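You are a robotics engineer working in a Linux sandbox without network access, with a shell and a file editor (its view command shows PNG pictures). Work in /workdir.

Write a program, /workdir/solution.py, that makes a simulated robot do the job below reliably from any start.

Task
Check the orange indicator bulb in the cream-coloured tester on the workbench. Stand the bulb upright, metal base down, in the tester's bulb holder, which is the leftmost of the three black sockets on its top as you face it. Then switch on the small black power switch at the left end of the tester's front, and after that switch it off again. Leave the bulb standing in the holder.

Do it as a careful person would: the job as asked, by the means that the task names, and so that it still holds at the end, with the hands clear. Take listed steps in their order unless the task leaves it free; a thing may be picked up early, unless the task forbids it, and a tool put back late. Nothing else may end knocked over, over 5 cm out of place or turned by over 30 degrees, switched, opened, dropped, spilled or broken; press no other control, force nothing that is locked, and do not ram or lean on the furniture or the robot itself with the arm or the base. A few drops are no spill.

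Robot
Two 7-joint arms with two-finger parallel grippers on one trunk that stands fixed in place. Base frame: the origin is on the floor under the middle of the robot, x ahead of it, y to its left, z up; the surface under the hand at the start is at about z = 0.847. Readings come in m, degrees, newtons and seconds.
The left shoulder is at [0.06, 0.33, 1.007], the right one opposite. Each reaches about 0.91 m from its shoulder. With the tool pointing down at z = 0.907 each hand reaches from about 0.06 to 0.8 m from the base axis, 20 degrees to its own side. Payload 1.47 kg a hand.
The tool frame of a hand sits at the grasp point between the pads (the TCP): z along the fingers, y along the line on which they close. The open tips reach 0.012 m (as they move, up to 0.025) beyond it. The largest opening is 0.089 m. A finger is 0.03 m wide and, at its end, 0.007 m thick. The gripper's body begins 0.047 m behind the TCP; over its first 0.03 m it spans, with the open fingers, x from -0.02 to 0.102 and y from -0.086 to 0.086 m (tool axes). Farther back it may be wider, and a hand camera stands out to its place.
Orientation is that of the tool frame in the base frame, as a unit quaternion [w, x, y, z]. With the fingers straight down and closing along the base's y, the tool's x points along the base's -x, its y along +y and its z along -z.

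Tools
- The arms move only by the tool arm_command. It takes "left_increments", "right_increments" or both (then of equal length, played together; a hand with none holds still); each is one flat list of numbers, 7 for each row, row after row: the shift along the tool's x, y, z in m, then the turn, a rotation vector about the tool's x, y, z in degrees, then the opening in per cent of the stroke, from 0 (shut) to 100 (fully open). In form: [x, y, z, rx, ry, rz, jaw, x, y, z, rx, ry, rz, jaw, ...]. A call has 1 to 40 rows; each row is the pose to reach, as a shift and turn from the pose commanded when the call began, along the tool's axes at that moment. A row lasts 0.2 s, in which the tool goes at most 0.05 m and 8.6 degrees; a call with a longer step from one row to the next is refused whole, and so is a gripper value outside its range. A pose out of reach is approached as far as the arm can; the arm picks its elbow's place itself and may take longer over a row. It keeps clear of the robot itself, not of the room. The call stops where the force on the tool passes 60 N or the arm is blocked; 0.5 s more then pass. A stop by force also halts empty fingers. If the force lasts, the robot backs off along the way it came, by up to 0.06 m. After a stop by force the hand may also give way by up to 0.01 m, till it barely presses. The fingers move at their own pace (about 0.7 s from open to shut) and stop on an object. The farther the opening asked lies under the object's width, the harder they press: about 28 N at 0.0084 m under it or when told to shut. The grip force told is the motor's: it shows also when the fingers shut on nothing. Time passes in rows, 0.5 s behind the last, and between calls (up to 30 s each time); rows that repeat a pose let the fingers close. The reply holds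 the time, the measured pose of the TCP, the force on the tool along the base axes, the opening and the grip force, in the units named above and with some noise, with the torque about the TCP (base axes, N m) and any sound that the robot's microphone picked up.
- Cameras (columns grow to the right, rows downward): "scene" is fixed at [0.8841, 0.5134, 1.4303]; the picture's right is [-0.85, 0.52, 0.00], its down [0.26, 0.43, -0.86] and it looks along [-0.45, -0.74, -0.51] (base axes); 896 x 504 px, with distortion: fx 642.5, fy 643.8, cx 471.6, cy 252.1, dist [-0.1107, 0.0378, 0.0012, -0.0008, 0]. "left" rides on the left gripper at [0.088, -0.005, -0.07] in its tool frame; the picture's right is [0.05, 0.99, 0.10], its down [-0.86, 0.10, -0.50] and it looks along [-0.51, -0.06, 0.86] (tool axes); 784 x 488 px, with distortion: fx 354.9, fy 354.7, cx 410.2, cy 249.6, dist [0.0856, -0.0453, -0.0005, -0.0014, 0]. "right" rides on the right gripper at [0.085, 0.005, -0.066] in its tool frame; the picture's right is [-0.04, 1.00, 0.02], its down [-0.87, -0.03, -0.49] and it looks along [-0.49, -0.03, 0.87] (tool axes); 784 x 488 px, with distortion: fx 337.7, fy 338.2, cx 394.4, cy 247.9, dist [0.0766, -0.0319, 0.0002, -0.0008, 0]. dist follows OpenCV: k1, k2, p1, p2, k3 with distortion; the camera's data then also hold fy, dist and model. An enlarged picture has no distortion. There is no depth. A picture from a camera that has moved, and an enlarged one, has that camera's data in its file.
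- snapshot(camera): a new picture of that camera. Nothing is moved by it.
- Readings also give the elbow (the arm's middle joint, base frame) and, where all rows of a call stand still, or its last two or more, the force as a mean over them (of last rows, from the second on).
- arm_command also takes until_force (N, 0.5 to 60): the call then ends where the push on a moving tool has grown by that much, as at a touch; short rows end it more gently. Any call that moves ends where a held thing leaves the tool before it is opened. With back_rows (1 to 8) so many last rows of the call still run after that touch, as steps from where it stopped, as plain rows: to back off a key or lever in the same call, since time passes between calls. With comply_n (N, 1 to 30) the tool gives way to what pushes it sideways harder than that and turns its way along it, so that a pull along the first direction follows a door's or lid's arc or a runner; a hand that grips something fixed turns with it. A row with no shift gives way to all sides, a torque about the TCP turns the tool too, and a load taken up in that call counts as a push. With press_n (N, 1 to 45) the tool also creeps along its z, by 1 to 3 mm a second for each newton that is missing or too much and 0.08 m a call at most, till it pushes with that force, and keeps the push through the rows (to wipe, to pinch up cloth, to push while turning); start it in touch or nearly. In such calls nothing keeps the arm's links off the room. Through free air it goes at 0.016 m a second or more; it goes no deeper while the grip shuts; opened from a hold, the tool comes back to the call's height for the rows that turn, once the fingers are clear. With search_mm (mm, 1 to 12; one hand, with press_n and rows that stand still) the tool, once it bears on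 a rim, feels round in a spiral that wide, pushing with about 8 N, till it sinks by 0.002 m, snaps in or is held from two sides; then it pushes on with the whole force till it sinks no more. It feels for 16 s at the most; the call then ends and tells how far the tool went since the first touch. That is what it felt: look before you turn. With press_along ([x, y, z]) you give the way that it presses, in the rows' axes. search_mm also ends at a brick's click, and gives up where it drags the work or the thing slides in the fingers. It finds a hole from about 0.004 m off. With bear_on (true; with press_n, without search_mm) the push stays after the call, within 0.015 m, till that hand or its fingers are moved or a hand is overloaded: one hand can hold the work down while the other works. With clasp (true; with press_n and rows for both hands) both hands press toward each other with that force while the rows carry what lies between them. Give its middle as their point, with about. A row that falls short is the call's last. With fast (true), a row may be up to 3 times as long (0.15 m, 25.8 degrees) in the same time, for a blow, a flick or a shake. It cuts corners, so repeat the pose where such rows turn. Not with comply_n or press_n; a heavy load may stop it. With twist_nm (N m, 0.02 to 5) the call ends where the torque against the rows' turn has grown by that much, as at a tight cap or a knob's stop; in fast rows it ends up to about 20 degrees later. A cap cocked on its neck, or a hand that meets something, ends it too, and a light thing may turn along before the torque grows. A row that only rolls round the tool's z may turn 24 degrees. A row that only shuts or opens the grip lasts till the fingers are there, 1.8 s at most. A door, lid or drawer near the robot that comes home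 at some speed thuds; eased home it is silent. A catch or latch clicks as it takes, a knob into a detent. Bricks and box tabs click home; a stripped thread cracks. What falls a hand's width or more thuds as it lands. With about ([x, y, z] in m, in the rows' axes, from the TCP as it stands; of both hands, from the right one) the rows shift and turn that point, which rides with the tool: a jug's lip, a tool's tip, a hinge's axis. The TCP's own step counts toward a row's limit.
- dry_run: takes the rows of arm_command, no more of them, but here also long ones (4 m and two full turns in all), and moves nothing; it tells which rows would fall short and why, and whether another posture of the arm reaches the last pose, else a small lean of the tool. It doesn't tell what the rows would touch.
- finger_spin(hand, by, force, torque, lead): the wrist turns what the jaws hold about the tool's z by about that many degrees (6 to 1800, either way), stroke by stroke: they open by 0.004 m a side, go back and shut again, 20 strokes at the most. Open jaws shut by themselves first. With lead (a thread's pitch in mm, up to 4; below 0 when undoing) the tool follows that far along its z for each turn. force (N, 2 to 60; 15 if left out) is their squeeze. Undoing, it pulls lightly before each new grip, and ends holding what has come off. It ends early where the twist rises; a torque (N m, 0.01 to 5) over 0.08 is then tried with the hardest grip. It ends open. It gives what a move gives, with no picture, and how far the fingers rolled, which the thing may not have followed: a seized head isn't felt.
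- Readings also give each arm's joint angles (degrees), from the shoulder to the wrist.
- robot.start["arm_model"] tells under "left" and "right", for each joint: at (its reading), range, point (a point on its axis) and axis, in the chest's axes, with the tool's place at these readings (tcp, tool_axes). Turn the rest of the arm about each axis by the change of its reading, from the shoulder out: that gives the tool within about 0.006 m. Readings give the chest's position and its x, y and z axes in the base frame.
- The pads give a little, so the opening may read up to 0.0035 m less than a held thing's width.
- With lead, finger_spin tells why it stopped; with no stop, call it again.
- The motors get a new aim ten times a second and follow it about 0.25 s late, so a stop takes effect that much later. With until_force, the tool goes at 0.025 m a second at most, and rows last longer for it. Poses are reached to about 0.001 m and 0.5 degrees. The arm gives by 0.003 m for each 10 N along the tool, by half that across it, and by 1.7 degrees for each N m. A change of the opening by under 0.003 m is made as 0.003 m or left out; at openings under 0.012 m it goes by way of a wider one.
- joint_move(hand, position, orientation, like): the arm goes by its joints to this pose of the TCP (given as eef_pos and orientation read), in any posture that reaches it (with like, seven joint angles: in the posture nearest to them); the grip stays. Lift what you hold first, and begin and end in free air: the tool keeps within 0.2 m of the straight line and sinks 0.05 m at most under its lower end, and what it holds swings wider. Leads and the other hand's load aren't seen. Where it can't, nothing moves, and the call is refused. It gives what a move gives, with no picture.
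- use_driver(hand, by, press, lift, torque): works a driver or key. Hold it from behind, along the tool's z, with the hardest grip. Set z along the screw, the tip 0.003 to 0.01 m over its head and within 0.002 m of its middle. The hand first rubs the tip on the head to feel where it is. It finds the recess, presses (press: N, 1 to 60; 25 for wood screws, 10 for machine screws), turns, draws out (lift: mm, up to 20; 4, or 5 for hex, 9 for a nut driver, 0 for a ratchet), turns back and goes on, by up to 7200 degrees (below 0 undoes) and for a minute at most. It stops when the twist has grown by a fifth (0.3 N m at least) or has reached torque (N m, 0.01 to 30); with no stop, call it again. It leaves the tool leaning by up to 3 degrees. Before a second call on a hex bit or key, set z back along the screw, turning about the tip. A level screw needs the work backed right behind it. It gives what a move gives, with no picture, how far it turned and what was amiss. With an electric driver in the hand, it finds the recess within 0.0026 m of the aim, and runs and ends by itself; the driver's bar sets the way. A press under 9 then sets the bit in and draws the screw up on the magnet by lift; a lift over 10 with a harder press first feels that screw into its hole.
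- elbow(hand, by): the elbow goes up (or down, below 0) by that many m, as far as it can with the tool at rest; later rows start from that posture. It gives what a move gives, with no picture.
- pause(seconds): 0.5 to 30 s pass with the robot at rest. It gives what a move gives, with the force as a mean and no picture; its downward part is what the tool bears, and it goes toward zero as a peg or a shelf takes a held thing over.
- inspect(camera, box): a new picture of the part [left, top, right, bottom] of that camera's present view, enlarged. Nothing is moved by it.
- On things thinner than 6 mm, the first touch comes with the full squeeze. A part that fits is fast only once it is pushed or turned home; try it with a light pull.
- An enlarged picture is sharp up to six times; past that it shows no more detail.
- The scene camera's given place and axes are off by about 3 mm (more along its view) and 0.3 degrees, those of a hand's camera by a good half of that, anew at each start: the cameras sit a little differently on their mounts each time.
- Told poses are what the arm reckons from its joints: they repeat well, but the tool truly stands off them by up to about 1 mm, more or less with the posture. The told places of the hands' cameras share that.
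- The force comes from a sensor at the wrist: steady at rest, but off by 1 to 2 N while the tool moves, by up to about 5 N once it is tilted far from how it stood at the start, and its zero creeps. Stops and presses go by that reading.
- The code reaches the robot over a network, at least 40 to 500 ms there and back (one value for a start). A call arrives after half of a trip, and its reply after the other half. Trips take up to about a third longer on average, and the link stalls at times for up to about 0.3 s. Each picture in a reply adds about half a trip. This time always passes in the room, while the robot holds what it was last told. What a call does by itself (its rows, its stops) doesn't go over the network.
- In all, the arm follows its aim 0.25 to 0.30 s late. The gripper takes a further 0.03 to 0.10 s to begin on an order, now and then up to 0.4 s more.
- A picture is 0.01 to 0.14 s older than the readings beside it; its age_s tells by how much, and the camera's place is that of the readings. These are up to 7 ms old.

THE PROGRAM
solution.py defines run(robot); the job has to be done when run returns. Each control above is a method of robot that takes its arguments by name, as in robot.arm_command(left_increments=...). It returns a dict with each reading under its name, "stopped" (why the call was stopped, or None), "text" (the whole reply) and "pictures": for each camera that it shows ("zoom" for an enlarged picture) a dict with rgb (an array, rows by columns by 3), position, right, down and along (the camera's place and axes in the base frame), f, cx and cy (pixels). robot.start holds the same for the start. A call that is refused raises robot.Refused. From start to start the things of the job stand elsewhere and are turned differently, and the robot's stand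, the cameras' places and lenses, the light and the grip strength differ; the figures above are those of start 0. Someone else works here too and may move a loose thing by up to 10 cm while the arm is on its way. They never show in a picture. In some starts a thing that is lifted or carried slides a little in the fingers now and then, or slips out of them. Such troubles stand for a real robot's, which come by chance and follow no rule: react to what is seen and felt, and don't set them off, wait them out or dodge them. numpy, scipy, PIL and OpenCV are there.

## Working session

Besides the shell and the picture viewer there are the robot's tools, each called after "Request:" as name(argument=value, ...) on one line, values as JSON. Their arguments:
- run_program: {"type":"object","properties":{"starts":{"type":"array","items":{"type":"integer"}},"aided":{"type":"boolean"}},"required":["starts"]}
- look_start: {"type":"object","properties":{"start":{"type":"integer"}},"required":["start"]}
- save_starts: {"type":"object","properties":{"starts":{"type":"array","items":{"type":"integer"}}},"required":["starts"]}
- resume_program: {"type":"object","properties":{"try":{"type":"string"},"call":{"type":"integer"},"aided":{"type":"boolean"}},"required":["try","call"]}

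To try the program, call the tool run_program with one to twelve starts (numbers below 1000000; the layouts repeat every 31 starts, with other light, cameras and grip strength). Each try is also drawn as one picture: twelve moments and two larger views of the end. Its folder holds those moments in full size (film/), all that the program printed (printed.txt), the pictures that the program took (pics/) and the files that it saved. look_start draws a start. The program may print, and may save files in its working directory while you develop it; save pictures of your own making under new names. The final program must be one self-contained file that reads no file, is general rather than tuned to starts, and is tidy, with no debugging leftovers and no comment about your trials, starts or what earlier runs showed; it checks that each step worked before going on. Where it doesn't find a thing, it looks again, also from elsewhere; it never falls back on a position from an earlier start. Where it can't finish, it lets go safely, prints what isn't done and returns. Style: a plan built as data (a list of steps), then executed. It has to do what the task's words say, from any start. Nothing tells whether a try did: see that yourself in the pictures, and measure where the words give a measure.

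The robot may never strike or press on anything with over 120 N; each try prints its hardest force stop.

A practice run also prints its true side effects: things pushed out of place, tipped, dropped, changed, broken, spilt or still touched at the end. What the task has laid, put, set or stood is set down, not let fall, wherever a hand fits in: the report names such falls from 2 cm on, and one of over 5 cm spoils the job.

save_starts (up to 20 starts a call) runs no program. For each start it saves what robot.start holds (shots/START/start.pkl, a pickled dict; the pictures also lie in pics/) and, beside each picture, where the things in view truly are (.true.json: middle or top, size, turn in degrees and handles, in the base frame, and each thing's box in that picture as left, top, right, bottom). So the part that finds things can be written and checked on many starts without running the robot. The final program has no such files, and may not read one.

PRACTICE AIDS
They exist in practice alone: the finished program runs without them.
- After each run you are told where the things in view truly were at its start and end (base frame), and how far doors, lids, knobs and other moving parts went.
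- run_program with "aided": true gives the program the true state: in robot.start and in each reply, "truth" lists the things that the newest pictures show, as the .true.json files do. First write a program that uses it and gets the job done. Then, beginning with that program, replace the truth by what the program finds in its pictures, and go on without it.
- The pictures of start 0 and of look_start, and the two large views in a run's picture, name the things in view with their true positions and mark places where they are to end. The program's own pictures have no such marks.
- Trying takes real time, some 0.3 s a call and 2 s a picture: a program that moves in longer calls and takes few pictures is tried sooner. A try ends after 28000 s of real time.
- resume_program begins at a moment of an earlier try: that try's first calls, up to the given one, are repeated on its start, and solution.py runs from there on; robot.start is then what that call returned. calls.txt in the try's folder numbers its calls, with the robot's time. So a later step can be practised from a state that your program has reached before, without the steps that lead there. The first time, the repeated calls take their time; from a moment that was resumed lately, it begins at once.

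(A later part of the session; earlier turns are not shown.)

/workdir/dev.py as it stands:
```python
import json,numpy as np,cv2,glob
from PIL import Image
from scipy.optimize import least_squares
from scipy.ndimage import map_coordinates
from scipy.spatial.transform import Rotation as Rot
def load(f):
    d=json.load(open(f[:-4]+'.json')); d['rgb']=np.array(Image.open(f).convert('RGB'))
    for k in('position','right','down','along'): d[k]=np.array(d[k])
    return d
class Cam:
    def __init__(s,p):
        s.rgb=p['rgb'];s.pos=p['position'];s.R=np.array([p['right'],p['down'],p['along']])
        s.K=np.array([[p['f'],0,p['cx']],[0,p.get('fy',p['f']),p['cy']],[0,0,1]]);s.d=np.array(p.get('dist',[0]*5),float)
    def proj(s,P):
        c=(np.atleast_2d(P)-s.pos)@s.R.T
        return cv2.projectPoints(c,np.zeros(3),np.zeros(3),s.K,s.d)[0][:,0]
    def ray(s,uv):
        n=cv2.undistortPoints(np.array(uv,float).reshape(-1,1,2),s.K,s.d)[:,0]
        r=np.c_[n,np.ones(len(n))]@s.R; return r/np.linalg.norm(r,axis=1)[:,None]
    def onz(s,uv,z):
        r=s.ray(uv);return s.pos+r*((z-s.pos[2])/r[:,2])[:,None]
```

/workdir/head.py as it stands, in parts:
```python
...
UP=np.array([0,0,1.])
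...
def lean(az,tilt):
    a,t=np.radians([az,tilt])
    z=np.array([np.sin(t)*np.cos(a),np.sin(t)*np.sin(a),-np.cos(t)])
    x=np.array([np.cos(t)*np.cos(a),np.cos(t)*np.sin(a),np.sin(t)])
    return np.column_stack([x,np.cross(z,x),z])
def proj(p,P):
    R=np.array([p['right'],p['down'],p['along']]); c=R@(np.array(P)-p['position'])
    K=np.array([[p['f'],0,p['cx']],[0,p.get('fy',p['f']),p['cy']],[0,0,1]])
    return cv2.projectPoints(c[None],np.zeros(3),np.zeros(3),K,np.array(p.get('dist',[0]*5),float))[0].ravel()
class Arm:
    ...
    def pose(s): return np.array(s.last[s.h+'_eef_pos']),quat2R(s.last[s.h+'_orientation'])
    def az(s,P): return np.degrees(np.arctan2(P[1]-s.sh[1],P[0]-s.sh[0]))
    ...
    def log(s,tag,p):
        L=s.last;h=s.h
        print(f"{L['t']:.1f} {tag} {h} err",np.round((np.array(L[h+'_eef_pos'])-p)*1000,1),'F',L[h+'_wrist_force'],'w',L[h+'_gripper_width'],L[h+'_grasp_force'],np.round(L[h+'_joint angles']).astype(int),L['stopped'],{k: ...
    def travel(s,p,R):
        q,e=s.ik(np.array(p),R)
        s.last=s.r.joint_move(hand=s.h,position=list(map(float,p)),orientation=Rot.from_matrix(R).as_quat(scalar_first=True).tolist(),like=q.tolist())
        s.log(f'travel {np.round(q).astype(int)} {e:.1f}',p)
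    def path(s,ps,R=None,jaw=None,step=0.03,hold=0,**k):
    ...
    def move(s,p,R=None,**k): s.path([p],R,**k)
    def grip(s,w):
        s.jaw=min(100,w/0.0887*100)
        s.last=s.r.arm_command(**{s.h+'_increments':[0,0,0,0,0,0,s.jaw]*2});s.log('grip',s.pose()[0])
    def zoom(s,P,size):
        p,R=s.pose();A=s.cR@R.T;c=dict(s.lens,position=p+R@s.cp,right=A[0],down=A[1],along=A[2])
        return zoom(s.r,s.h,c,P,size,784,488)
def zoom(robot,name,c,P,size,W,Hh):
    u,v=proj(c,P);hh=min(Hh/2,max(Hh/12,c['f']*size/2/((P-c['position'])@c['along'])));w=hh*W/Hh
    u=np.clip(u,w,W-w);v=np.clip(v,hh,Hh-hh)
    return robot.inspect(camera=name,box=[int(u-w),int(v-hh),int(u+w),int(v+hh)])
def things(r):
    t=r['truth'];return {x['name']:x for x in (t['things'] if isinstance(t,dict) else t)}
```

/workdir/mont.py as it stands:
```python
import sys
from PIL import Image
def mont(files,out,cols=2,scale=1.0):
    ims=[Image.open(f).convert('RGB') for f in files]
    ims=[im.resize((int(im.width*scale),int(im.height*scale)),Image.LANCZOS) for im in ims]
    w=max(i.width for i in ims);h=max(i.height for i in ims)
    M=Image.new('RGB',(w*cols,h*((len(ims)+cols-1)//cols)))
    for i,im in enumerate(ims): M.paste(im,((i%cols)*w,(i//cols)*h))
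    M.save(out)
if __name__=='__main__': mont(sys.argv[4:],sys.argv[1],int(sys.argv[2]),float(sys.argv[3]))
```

```bash
cd /workdir && head -78 runs/004_start0/printed.txt | sed "s/ {'stops so far': [0-9]*}//; s/ None//; s/{}//; s/ left err//" | uniq | cut -c1-200; ls runs/004_start0/pics/*.png | xargs -n1 basename | tr '\n' ' '; python3 mont.py pics/a.png 3 0.66 $(ls runs/004_start0/pics/*zoom.png | head -18)
```

```text
3.4 travel [-43 -34  -3 126   5  64 -17] 0.0 right err [-0.3 -0.2 -0.1] F [0.0, 0.3, -0.1] w 0.0887 0.1 [-41 -34  -4 126   4  63 -16] 
8.0 travel [ 42  23  -3  88 -16  25  22] 0.0 [ 0.3 -0.2 -0.2] F [-0.7, 0.3, 0.9] w 0.0887 0.0 [ 43  24  -4  88 -15  25  22] 
   truth [0.608, -0.12, 0.871] 0 [0.847, 0.895] 0.0
10.7 move [-0.1 -0.6 -0.9] F [-0.4, 0.2, 0.6] w 0.0887 0.1 [26 34  4 79 -4 21  3] 
   truth [0.608, -0.12, 0.871] 0 [0.847, 0.895] 0.0
12.6 move [-0.5  0.2  1.1] F [-0.5, 0.3, 0.7] w 0.0887 0.0 [28 19  3 97 -6 19  6] 
14.1 travel [ 39  19   0 101   0  15   0] 0.0 [-0.7 -0.2  0.1] F [-0.7, -0.1, 0.7] w 0.0887 0.1 [ 39  19   1 101  -1  15   1] 
   truth [0.608, -0.12, 0.871] 0 [0.847, 0.895] 0.0
16.1 move [0.6 0.  0.5] F [-0.6, 0.5, 0.7] w 0.0887 0.0 [ 39  26   0 109  -1   0   1] 
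   truth [0.608, -0.12, 0.871] 0 [0.847, 0.895] 0.0
18.1 move [-0.2  0.6 -0.4] F [-0.5, 0.1, 0.3] w 0.049 0.1 [ 39  26   0 109  -1   1   1] 
19.7 move [-0.   0.   0.1] F [-0.9, 0.2, 0.8] w 0.049 0.0 [ 39  32   0 110  -2  -6   2] 
   truth [0.608, -0.12, 0.871] 0 [0.847, 0.895] 0.0
22.1 grip [0. 0. 0.] F [-0.7, 0.5, 0.6] w 0.0248 18.2 [ 39  32   0 110  -2  -6   1] 
   truth [0.607, -0.12, 0.871] 0 [0.847, 0.895] 0.0
24.7 move [-0.1 -0.4  0.1] F [-0.7, -0.1, 0.6] w 0.0248 18.7 [ 38  16   2 101  -1  19   1] 
   truth [0.606, -0.12, 1.051] 0 [1.027, 1.075] 0.0
26.9 travel [28 39  0 66  0 30  0] 0.0 [ 0.3 -0.1  0.8] F [-0.6, 0.1, 0.7] w 0.0248 18.2 [29 39 -1 66  1 30 -1] 
30.8 travel [  90  -89  -89  153   15  -20 -103] 0.0 right err [ 0.2  0.5 -0.3] F [0.2, 0.1, -0.4] w 0.0887 0.1 [ 90 -88 -90 153  10 -20 -98] 
32.2 move [-0.1  0.3 -1.1] F [-0.3, 0.0, 0.9] w 0.0248 18.6 [29 41 -1 73  1 21 -1] 
   truth [0.774, -0.058, 0.984] 0 [0.96, 1.008] 0.0
38.0 move [0.2 0.1 4.1] F [-0.8, 0.1, 1.3] w 0.0248 18.6 [29 43 -1 75  1 18  0] stopped in row 15 (left hand): the force on the tool changed by as much as was asked; the commanded pose now lies on the
   truth [0.774, -0.058, 0.959] 0 [0.935, 0.983] 0.0
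40.0 grip [0. 0. 0.] F [-0.5, 0.0, 0.7] w 0.0452 0.0 [29 43 -1 75  1 18  0] 
42.0 move [-0.3 -0.5 -0.5] F [-0.8, 0.0, 0.5] w 0.0452 0.1 [29 36 -1 74  0 25  0] 
   truth [0.774, -0.058, 0.959] 0 [0.935, 0.983] 0.0
44.6 travel [ 36  25  -1  75 -12  61  34] 0.0 [-0.1  0.2 -0.2] F [0.3, -0.1, 0.1] w 0.0452 0.0 [ 36  25   0  75 -12  61  34] 
46.1 move [-0.1 -0.4 -0.1] F [0.1, -0.3, 0.5] w 0.0887 0.1 [ 37  23  -1  92 -15  47  39] 
   truth [0.774, -0.058, 0.959] 0 [0.935, 0.983] 0.0
48.5 move [0.1 0.1 0.2] F [0.0, -0.4, 0.9] w 0.0228 0.1 [ 34  36  -1  74 -12  51  34] 
51.5 move [ 0.   0.4 -0.7] F [-0.1, -0.2, 0.1] w 0.0224 0.0 [ 34  38  -1  79 -13  44  36] 
   truth [0.774, -0.058, 0.959] 0 [0.935, 0.983] 0.0
53.4 grip [0. 0. 0.] F [0.6, -0.8, 0.2] w 0.0139 27.6 [ 34  38  -1  79 -13  44  36] 
54.8 move [1.4 0.1 4. ] F [0.5, 1.1, 3.6] w 0.0139 27.7 [ 34  38  -2  80 -14  44  36] 
56.2 move [ 1.7 -0.2  8.3] F [-0.1, 2.2, 11.8] w 0.0139 28.1 [ 34  37  -2  81 -14  42  37] 
57.7 move [ 1.6 -0.2 12.8] F [-3.0, 5.2, 23.6] w 0.0139 27.8 [ 34  37  -2  81 -14  42  37] 
59.1 move [2.6 0.3 0. ] F [5.3, 1.0, 22.0] w 0.0139 28.4 [ 34  39  -2  81 -14  41  36] {'heard': 'click'}
60.6 move [1.1 0.4 4.1] F [5.6, 2.0, 25.8] w 0.0139 27.2 [ 34  39  -2  81 -14  41  37] 
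62.5 move [ 0.9 -0.   5.5] F [0.4, 0.1, 0.1] w 0.0139 28.0 [ 34  40  -2  79 -14  43  36] stopped in row 3 (left hand): the arm was blocked (hand on something outside); the commanded pose is now the me
   truth [0.774, -0.058, 0.959] 0 [0.935, 0.983] 50.0
64.3 grip [0. 0. 0.] F [-0.2, -0.2, 0.6] w 0.0218 0.1 [ 34  40  -2  79 -14  43  36]
67.2 move [-0.6  0.3 -0.7] F [-0.2, -0.5, 0.3] w 0.0218 0.0 [ 37  23  -1  91 -15  48  39]
69.0 grip [0. 0. 0.] F [-0.3, -0.4, 0.3] w 0.0884 0.0 [ 37  23  -1  91 -15  48  39]
   truth [0.774, -0.058, 0.959] 0 [0.935, 0.983] 50.0
71.8 move [ 0.4 -0.3  0.9] F [-0.4, -0.3, 0.7] w 0.0224 0.1 [ 34  36  -1  74 -12  51  34]
75.6 move [-0.3  0.1 -1.3] F [-0.4, -0.1, 0.7] w 0.0224 0.1 [ 34  39  -2  81 -14  41  37]
77.0 grip [0. 0. 0.] F [0.0, -0.4, 0.7] w 0.0139 27.5 [ 34  39  -2  81 -14  41  37]
78.5 move [ 1.6  0.3 -5. ] F [7.3, -3.4, -4.6] w 0.0139 27.9 [ 34  39  -2  80 -14  42  36]
79.9 move [ 2.4  0.1 -9.2] F [18.9, -9.6, -15.9] w 0.0139 28.2 [ 34  40  -1  80 -13  43  36]
81.3 move [-2.5  0.3 -1. ] F [12.9, -6.7, -17.0] w 0.0139 27.6 [ 34  37  -2  82 -14  42  37] {'heard': 'click', 'stops so far': 1}
82.8 move [-3.2  0.4 -5.6] F [9.0, -5.3, -20.6] w 0.0139 27.9 [ 34  38  -2  81 -14  43  37]
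84.2 move [-4.7  0.5 -9.7] F [-3.1, -1.3, -22.5] w 0.0136 28.3 [ 34  38  -1  80 -14  44  36]
86.2 move [ -5.1   0.7 -11.1] F [-2.6, 0.4, -5.4] w 0.0139 27.8 [ 34  39  -1  79 -13  45  35] stopped in row 3 (left hand): the arm was blocked (hand on something outside); the commanded pose is now t
88.0 grip [0. 0. 0.] F [-0.6, -0.1, 0.3] w 0.0224 0.1 [ 34  38  -1  79 -13  45  35]
90.9 move [-1.  -0.4 -0.7] F [-0.3, -0.3, 0.4] w 0.0224 0.1 [ 37  22   0  87 -14  53  38]
   truth [0.774, -0.058, 0.959] 0 [0.935, 0.983] 0.0
93.9 travel [  94 -105  -80  130  -20   50  -68] 0.0 right err [-0.5 -0.2  0.7] F [0.1, -0.5, -0.4] w 0.0887 0.1 [ 91 -78 -85 130  16  49 -95]
95.8 travel [ 31 -11   6 122 -42  38  64] 0.0 [-0.2  0.2 -0.3] F [-0.1, -0.4, 0.4] w 0.0224 0.1 [ 31 -11   6 122 -42  38  64]
97.6 grip [0. 0. 0.] F [-0.4, -0.6, 0.4] w 0.0887 0.1 [ 31 -11   6 122 -42  38  64]
(array([0.5298, 0.0502, 1.1   ]), array([[ 0.7099,  0.    ,  0.7043],
       [ 0.    , -1.    ,  0.    ],
       [ 0.7043,  0.    , -0.7099]]))
99.7 grip [0. 0. 0.] F [-0.3, -0.3, 0.4] w 0.0449 0.1 [ 31 -11   6 122 -42  38  64]
(array([0.5298, 0.0502, 1.1   ]), array([[ 0.7099,  0.    ,  0.7043],
       [ 0.    , -1.    ,  0.    ],
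       [ 0.7043,  0.    , -0.7099]]))
101.5 grip [0. 0. 0.] F [-0.4, -0.4, 0.5] w 0.0235 0.0 [ 31 -11   6 122 -42  38  64]
(array([0.5298, 0.0502, 1.1   ]), array([[ 0.7099,  0.    ,  0.7043],
       [ 0.    , -1.    ,  0.    ],
       [ 0.7043,  0.    , -0.7099]]))
103.4 grip [0. 0. 0.] F [-0.4, -0.4, 0.5] w 0.0116 0.0 [ 31 -11   6 122 -42  38  64]
(array([0.5298, 0.0502, 1.1   ]), array([[ 0.7099,  0.    ,  0.7043],
       [ 0.    , -1.    ,  0.    ],
       [ 0.7043,  0.    , -0.7099]]))
000_left.png 000_right.png 000_scene.png 002_right.png 005_left.png 007_left.png 011_left.png 013_zoom.png 017_zoom.png 019_zoom.png 021_zoom.png 027_zoom.png 028_zoom.png 029_right.png 030_zoom.png 033_zoom.png 036_zoom.png 037_zoom.png 041_zoom.png 042_zoom.png 046_zoom.png 055_zoom.png 061_zoom.png 062_zoom.png 063_right.png 078_zoom.png 083_zoom.png 086_zoom.png 088_zoom.png 090_zoom.png 095_zoom.png 098_zoom.png 
```

View /workdir/pics/a.png

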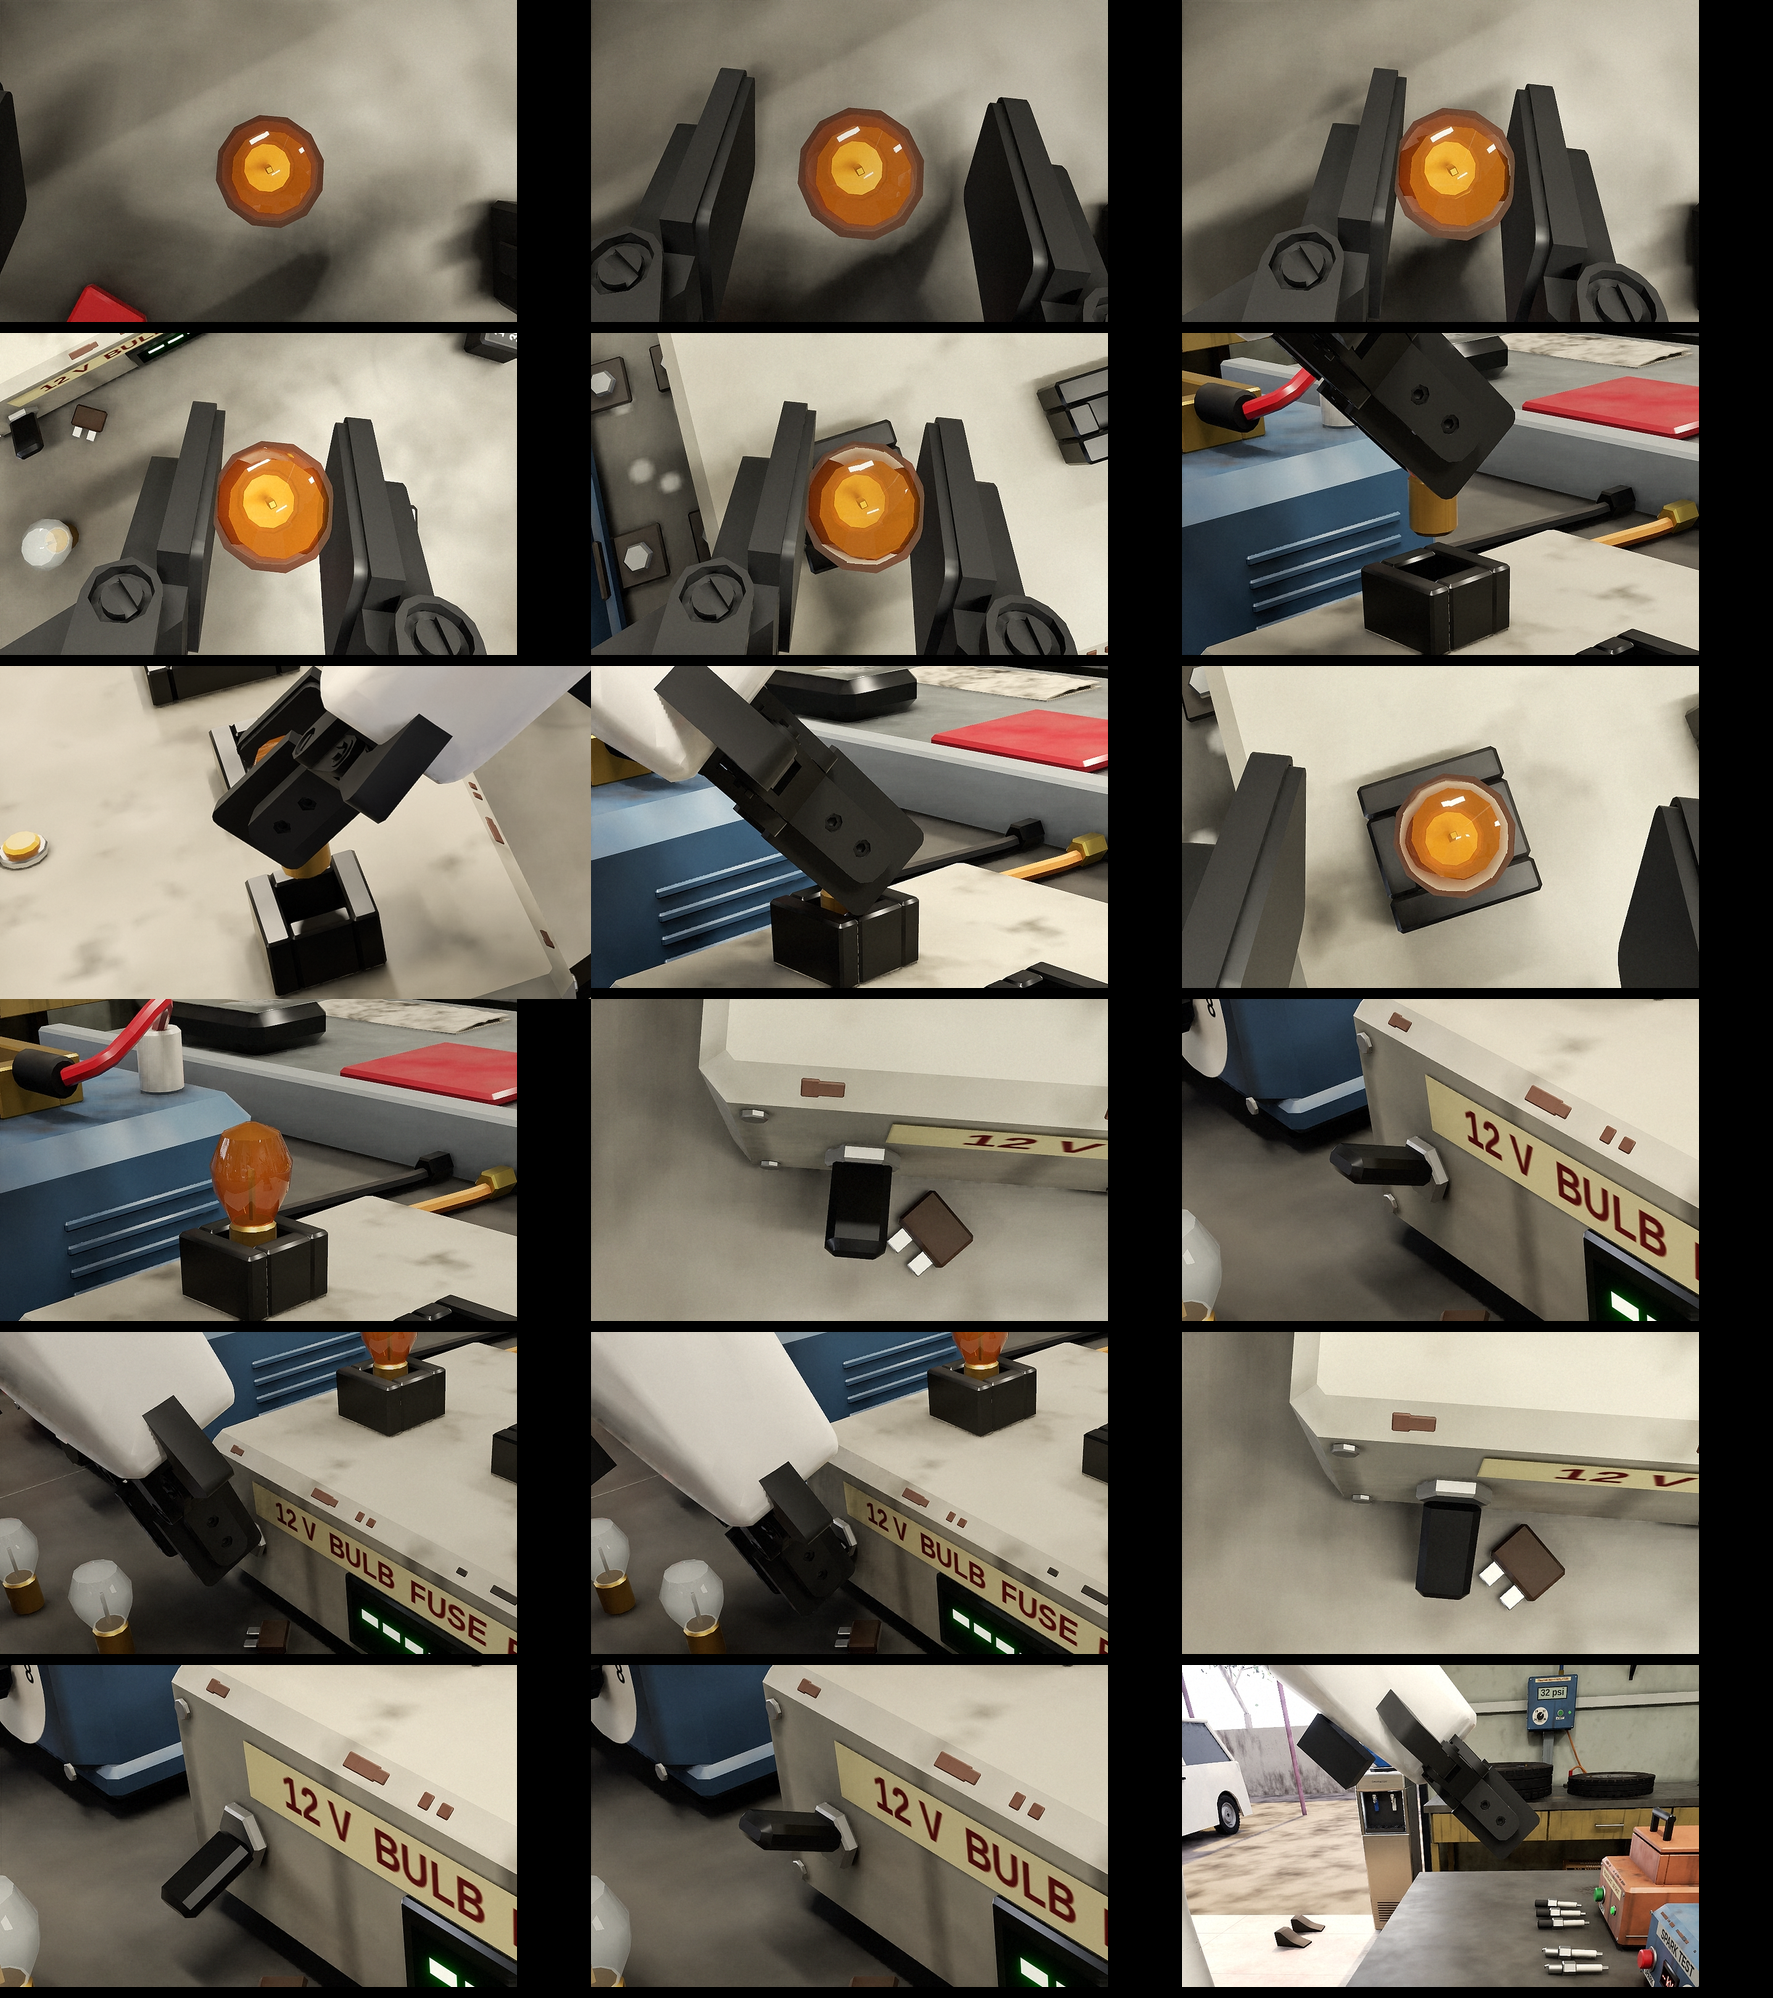

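```bash
cd /workdir && cat > m2.py <<'E'
from dev import *
def rect(f,p,R,ax,plane,lim,s=4):
    c=Cam(load(f));a=np.arange(lim[0],lim[1],1/s);z=np.arange(-110,40,1/s)
    A,Z=np.meshgrid(a,z);P=np.zeros(A.shape+(3,));P[...,ax]=A;P[...,1-ax]=plane;P[...,2]=Z
    uv=c.proj(p+P.reshape(-1,3)@R.T/1000).reshape(A.shape+(2,)).astype(np.float32)
    im=cv2.remap((255*(c.rgb/255)**0.55).astype(np.uint8),uv[...,0],uv[...,1],cv2.INTER_LINEAR)
    for v in range(lim[0],lim[1],10):
        for w in range(-110,40,10): cv2.circle(im,((v-lim[0])*s,(w+110)*s),3 if v==0 or w==0 else 1,(255,0,0) if v%50==0 or w%50==0 else (0,255,0),-1)
    return im
R1=np.array([[0.7099,0,0.7043],[0,-1,0],[0.7043,0,-0.7099]]);p1=np.array([0.5298,0.0502,1.1])
R2=np.array([[0.0028,-1,0.0014],[-1,-0.0028,-0.0014],[0.0014,-0.0014,-1]]);p2=np.array([0.4499,0.0499,1.0998])
d='runs/004_start0/pics/'
Image.fromarray(np.vstack([np.hstack([rect(d+'083_zoom.png',p1,R1,0,48,(-80,80)),rect(d+'090_zoom.png',p1,R1,0,10,(-80,80))]),np.hstack([rect(d+'095_zoom.png',p2,R2,1,14,(-80,80)),rect(d+'098_zoom.png',p2,R2,1,14,(-80,80))])])).save('pics/a.png')
E
python3 m2.py; sed -n 28,40p runs/004_start0/calls.txt | tr '\n' ';'
cat > body.py <<'E'
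def run(robot):
    a,w=Arm(robot,'left'),Arm(robot,'right')
    T=things(robot.start)
    def upd(r):
        t=things(r);print('   truth',t.get('tester power switch',{}).get('now'))
    S=np.array([0.707, -0.036, 0.887]); yaw=-5.1
    Y=Rot.from_euler('z',yaw,degrees=True).as_matrix()
    RS=lean(yaw,22)
    off=-RS[:,2]*0.025
    P=lambda d,h:S+Y@[-d,0,h]+off
    a.move(P(0.025,0.06),RS,jaw=0)
    a.move(P(0.025,0.020),RS,jaw=0)
    for i in range(22):
        a.move(a.pose()[0]-UP*0.0015,hold=2);print('   h',round((a.pose()[0]-P(0.025,0))[2]*1000,1))
        if i%4==3: upd(w.zoom(S+UP*0.01,0.1))
E
cat head.py body.py > solution.py
```

```text
28 40.0 s arm_command;29 42.0 s arm_command;30 42.3 s inspect;31 42.7 s inspect;32 44.6 s joint_move;33 46.1 s arm_command;34 46.4 s inspect;35 46.8 s inspect;36 48.5 s arm_command;37 51.5 s arm_command;38 51.8 s inspect;39 53.4 s arm_command;40 54.8 s arm_command;
```

View /workdir/pics/a.png

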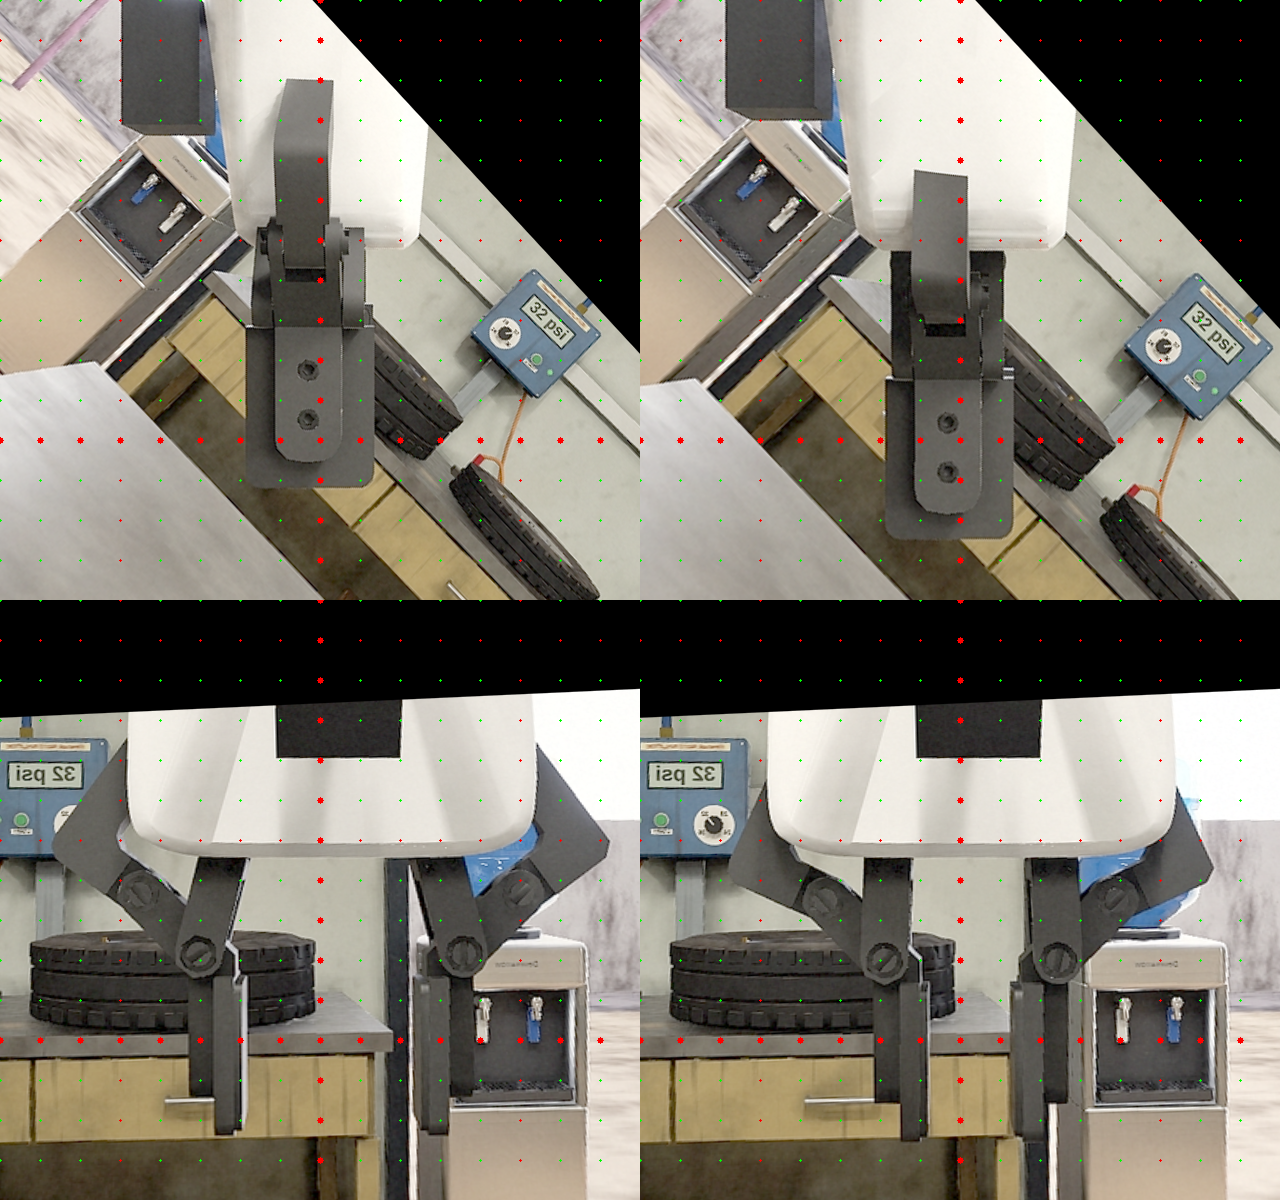

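Request:
resume_program(try="runs/004_start0", call=35, aided=true)

```text
start 0: the program crashed; ended at 47 s after 0 calls; force stops 0; side effects: none; picture: runs/005_start0/film.png
truly, at the start (base frame, m): indicator bulb middle [0.608, -0.12, 0.871], turned 127.0 degrees; bulb holder top [0.775, -0.058, 0.935], turned -95.0 degrees; tester power switch middle [0.693, -0.035, 0.894], turned to 0.0 degrees (shut 0.0, open 50.0); relay middle [0.547, -0.17, 0.86], turned -37.0 degrees; tail light bulb middle [0.631, 0.052, 0.871], turned -54.0 degrees; tail light bulb middle [0.64, -0.014, 0.871], turned -141.0 degrees; fuse middle [0.597, -0.06, 0.85], turned 29.0 degrees; relay middle [0.599, -0.292, 0.86], turned -51.0 degrees; chamber pressure dial middle [0.707, 0.109, 0.895], turned to 0.0 degrees (shut 0.0, open 180.0); new spark plug middle [0.654, 0.295, 0.856], turned -3.0 degrees; continuity test button middle [0.679, -0.24, 0.882], slid to -0.0 (shut 0.0, open 0.006); spark test button middle [0.722, 0.233, 0.897], slid to -0.0 (shut 0.0, open 0.006)
truly, at the end (base frame, m): indicator bulb middle [0.774, -0.058, 0.959], turned 137.0 degrees; bulb holder top [0.775, -0.058, 0.935], turned -95.0 degrees; tester power switch middle [0.693, -0.035, 0.894], turned to 0.0 degrees (shut 0.0, open 50.0); tail light bulb middle [0.64, -0.014, 0.871], turned -141.0 degrees; relay middle [0.599, -0.292, 0.86], turned -51.0 degrees; tail light bulb middle [0.631, 0.052, 0.871], turned -54.0 degrees; fuse middle [0.597, -0.06, 0.85], turned 29.0 degrees; relay middle [0.547, -0.17, 0.86], turned -37.0 degrees; continuity test button middle [0.679, -0.24, 0.882], slid to -0.0 (shut 0.0, open 0.006); scorched fuse middle [0.692, -0.06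, 0.85], turned 42.0 degrees; chamber pressure dial middle [0.707, 0.109, 0.895], turned to 0.0 degrees (shut 0.0, open 180.0); injector tester bleed valve middle [0.621, -0.4, 0.879], turned to 90.0 degrees (shut 0.0, open 90.0); diesel injector middle [0.595, -0.41, 0.859], turned -5.0 degrees; spark test button middle [0.722, 0.233, 0.897], slid to -0.0 (shut 0.0, open 0.006); main bench second drawer middle [0.462, -0.139, 0.715], slid to 0.0 (shut 0.0, open 0.34); diesel injector middle [0.583, -0.54, 0.859], turned -5.0 degrees
truly, parts that move: tester power switch turns from 0 (shut) to 50 (open) degrees: 0 at the start, 0 to 0 on the way, 0 at the end; chamber pressure dial turns from 0 (shut) to 180 (open) degrees: 0 at the start, 0 to 0 on the way, 0 at the end; continuity test button slides from 0 (shut) to 6 (open) mm: -0 at the start, -0 to -0 on the way, -0 at the end; spark test button slides from 0 (shut) to 6 (open) mm: -0 at the start, -0 to -0 on the way, -0 at the end; injector tester lever turns from 0 (shut) to 35 (open) degrees: -0 at the start, -0 to -0 on the way, -0 at the end; radiator cap tester bleed valve turns from 0 (shut) to 90 (open) degrees: 90 at the start, 90 to 90 on the way, 90 at the end; injector tester bleed valve turns from 0 (shut) to 90 (open) degrees: 90 at the start, 90 to 90 on the way, 90 at the end; radiator cap tester lever turns from 0 (shut) to 35 (open) degrees: -0 at the start, -0 to -0 on the way, -0 at the end
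Traceback (most recent call last):
  File "solution.py", line 68, in run
    a,w=Arm(robot,'left'),Arm(robot,'right')
        ~~~^^^^^^^^^^^^^^
  File "solution.py", line 20, in __init__
    p,R=s.pose();c=robot.start['pictures'][h];s.lens={k:c[k] for k in('f','fy','cx','cy','dist')}
                   ~~~~~~~~~~~~~~~~~~~~~~~^^^
KeyError: 'left'
```

```bash
cd /workdir && sed -i "s/c=robot.start\['pictures'\]\[h\];/c=robot.start['pictures'].get(h) or robot.snapshot(camera=h)['pictures'][h];/" head.py && python3 - <<'E'
s=open('/workdir/head.py').read()
s=s.replace(",np.round(L[h+'_joint angles']).astype(int),L['stopped'],{k:v for k,v in L.items() if not k.startswith(('left','right','chest')) and k not in('t','text','stopped','pictures','truth')})",",(L['stopped'] or '')[28:60],L.get('heard',''))")
open('/workdir/head.py','w').write(s)
E
cat head.py body.py > solution.py
```

```text
(no output)
```

Request:
resume_program(try="runs/004_start0", call=35, aided=true)

```text
start 0: the program ran to its end; ended at 85 s after 31 calls; force stops 0; side effects: lamp tester power is still touched; picture: runs/006_start0/film.png
truly, at the start (base frame, m): indicator bulb middle [0.608, -0.12, 0.871], turned 127.0 degrees; bulb holder top [0.775, -0.058, 0.935], turned -95.0 degrees; tester power switch middle [0.693, -0.035, 0.894], turned to 0.0 degrees (shut 0.0, open 50.0); relay middle [0.547, -0.17, 0.86], turned -37.0 degrees; tail light bulb middle [0.631, 0.052, 0.871], turned -54.0 degrees; tail light bulb middle [0.64, -0.014, 0.871], turned -141.0 degrees; fuse middle [0.597, -0.06, 0.85], turned 29.0 degrees; relay middle [0.599, -0.292, 0.86], turned -51.0 degrees; chamber pressure dial middle [0.707, 0.109, 0.895], turned to 0.0 degrees (shut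 0.0, open 180.0); new spark plug middle [0.654, 0.295, 0.856], turned -3.0 degrees; continuity test button middle [0.679, -0.24, 0.882], slid to -0.0 (shut 0.0, open 0.006); spark test button middle [0.722, 0.233, 0.897], slid to -0.0 (shut 0.0, open 0.006)
truly, at the end (base frame, m): indicator bulb middle [0.774, -0.058, 0.959], turned 137.0 degrees; bulb holder top [0.775, -0.058, 0.935], turned -95.0 degrees; tester power switch middle [0.693, -0.035, 0.881], turned to 50.0 degrees (shut 0.0, open 50.0); tail light bulb middle [0.64, -0.014, 0.871], turned -141.0 degrees; scorched fuse middle [0.692, -0.06, 0.85], turned 42.0 degrees; fuse middle [0.597, -0.06, 0.85], turned 29.0 degrees; tail light bulb middle [0.631, 0.052, 0.871], turned -54.0 degrees; relay middle [0.599, -0.292, 0.86], turned -51.0 degrees; relay middle [0.547, -0.17, 0.86], turned -37.0 degrees; continuity test button middle [0.679, -0.24, 0.882], slid to -0.0 (shut 0.0, open 0.006); chamber pressure dial middle [0.707, 0.109, 0.895], turned to 0.0 degrees (shut 0.0, open 180.0); injector tester bleed valve middle [0.621, -0.4, 0.879], turned to 90.0 degrees (shut 0.0, open 90.0); diesel injector middle [0.595, -0.41, 0.859], turned -5.0 degrees; diesel injector middle [0.583, -0.54, 0.859], turned -5.0 degrees; new spark plug middle [0.654, 0.295, 0.856], turned -3.0 degrees; injector tester lever middle [0.7, -0.565, 1.069], turned to -0.0 degrees (shut 0.0, open 35.0)
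truly, parts that move: tester power switch turns from 0 (shut) to 50 (open) degrees: 0 at the start, 0 to 50 on the way, 50 at the end; chamber pressure dial turns from 0 (shut) to 180 (open) degrees: 0 at the start, 0 to 0 on the way, 0 at the end; continuity test button slides from 0 (shut) to 6 (open) mm: -0 at the start, -0 to -0 on the way, -0 at the end; spark test button slides from 0 (shut) to 6 (open) mm: -0 at the start, -0 to -0 on the way, -0 at the end; injector tester bleed valve turns from 0 (shut) to 90 (open) degrees: 90 at the start, 90 to 90 on the way, 90 at the end; injector tester lever turns from 0 (shut) to 35 (open) degrees: -0 at the start, -0 to -0 on the way, -0 at the end
49.4 move left err [ 0.3  0.4 -0.6] F [-0.1, -0.3, 0.1] w 0.0 22.5  
50.6 move left err [-0.4 -0.4  0.8] F [-0.4, -0.3, 0.7] w 0.0 22.1  
52.0 move left err [ 0.   0.7 -0. ] F [-0.5, -0.5, 0.1] w 0.0 23.0  
   h 19.3
53.4 move left err [-0.1 -0.2 -0.6] F [-0.5, -0.2, 0.2] w 0.0 23.0  
   h 17.2
54.9 move left err [0.3 0.  0.6] F [-0.3, -0.4, 0.1] w 0.0 22.6  
   h 16.3
56.4 move left err [-0.1  0.1 -0.7] F [-0.5, -0.5, 0.8] w 0.0 22.3  
   h 14.1
   truth 0.0
58.2 move left err [ 0.1 -0.2  1.3] F [-0.1, -0.5, 1.7] w 0.0 22.6  
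   h 13.9
59.6 move left err [-0.1  0.   1.4] F [-0.9, 0.3, 3.6] w 0.0 22.1  
   h 13.8
61.0 move left err [-0.1  0.   1.4] F [-2.4, 1.0, 5.9] w 0.0 21.8  
   h 13.7
62.5 move left err [0.  0.1 1.4] F [-2.9, 1.6, 6.8] w 0.0 21.7  
   h 13.6
   truth 0.5
64.3 move left err [-0.3 -0.1  1.6] F [-4.1, 2.2, 9.1] w 0.0 21.8  
   h 13.7
65.8 move left err [-0.1  0.   1.4] F [-4.6, 2.5, 10.2] w 0.0 22.0  
   h 13.6
67.2 move left err [0.  0.  1.4] F [-4.8, 2.5, 11.4] w 0.0 22.0  
   h 13.5
68.6 move left err [-0.2  0.   1.3] F [-6.0, 3.5, 13.6] w 0.0 22.4  
   h 13.3
   truth 1.7
70.5 move left err [-0.1  0.1  1.2] F [-6.8, 3.7, 14.9] w 0.0 21.8  
   h 13.0
71.9 move left err [-0.1  0.   1.3] F [-8.0, 4.4, 16.9] w 0.0 21.7  
   h 12.8
73.5 move left err [  0.5  -0.2 -13.2] F [-0.2, -0.1, 0.5] w 0.0 22.5  click
   h -1.9
74.9 move left err [ 0.3  0.1 -0.7] F [-0.2, -0.1, 0.2] w 0.0 22.2  
   h -4.1
   truth 50.0
76.8 move left err [0.  0.  0.7] F [-0.3, -0.2, 0.2] w 0.0 22.8  
   h -4.9
78.3 move left err [ 0.   0.1 -0.8] F [-0.4, -0.2, 0.5] w 0.0 22.7  
   h -7.2
79.7 move left err [ 0.  -0.3  1.1] F [-0.3, -0.2, 1.2] w 0.0 21.5  
   h -7.6
81.1 move left err [0.  0.  1.4] F [-1.5, 0.6, 3.0] w 0.0 22.4  
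   h -7.7
   truth 50.0
83.0 move left err [0.  0.  1.5] F [-2.2, 1.0, 4.2] w 0.0 22.1  
   h -7.7
84.5 move left err [-0.1  0.   1.4] F [-3.8, 1.8, 6.4] w 0.0 21.9  
   h -7.8
```

```bash
cd /workdir && cat > body.py <<'E'
def run(robot):
    Arm.log=lambda *a:None
    L,Rr=Arm(robot,'left'),Arm(robot,'right')
    T=things(robot.start)
    H=np.array(T['bulb holder']['top']); S=np.array(T['tester power switch']['pivot']); yaw=T['bulb holder']['yaw']+90
    a,w=(L,Rr) if S[1]>-0.04 else (Rr,L)
    sg=1 if w is L else -1
    w.travel([0.35,sg*0.60,1.15],lean(sg*30,25))
    Y=Rot.from_euler('z',yaw,degrees=True).as_matrix()
    rec=[]
    def keep(tag,r): rec.append((tag,a.h,a.pose(),a.last[a.h+'_gripper_width'],r))
    RH=lean(a.az(H),45)
    a.travel(H+Y@[-0.14,-0.08,0.16],RH); keep('over',robot.snapshot(camera=a.h))
    keep('fingers',a.zoom(a.pose()[0],0.09))
    a.move(H+Y@[-0.01,0.0,0.10],RH); keep('holder',a.zoom(H,0.10))
    a.move(H+Y@[-0.12,0.0,0.10],RH); keep('holder',a.zoom(H,0.10))
    RS=lean(yaw,22)
    P=lambda d,h,k=0.025:S+Y@[-d,0,h]-RS[:,2]*k
    a.travel(P(0.10,0.15),RS)
    a.move(P(0.15,0.06),RS); keep('off',a.zoom(S,0.08))
    a.move(P(0.025,0.06),RS,jaw=0)
    a.move(P(0.025,0.016),RS,jaw=0)
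    F=lambda:np.array(a.last[a.h+'_wrist_force'])
    def push(d,n):
        z0=a.pose()[0][2];o=[]
        for i in range(n):
            f=F();a.move(a.pose()[0]+UP*d,hold=1)
            o.append(f"{F()[2]:.0f}/{(a.pose()[0][2]-z0)*1000:.0f}")
            if a.last['stopped'] or abs(a.pose()[0][2]-z0)>0.012: break
        print(a.h,' '.join(o[-7:]),len(o),'last',f,(a.last['stopped'] or '')[28:52],a.last.get('heard'),a.last[a.h+'_grasp_force'])
    push(-0.003,20)
    a.path([P(0.025,0.06),P(0.15,0.06)],RS); a.grip(0.09); r=a.zoom(S,0.08); keep('on',r); print(things(r)['tester power switch']['now'])
    a.move(P(0.025,0.06),RS,jaw=26)
    a.move(P(0.0245,-0.012,0.017),RS,step=0.005,until_force=5)
    a.grip(0)
    push(0.003,20)
    push(0.004,14)
    a.grip(0.023)
    a.move(P(0.025,0.08),RS)
    pickle.dump((T,rec),open('rec.pkl','wb'))
E
cat head.py body.py > solution.py
```

```text
(no output)
```

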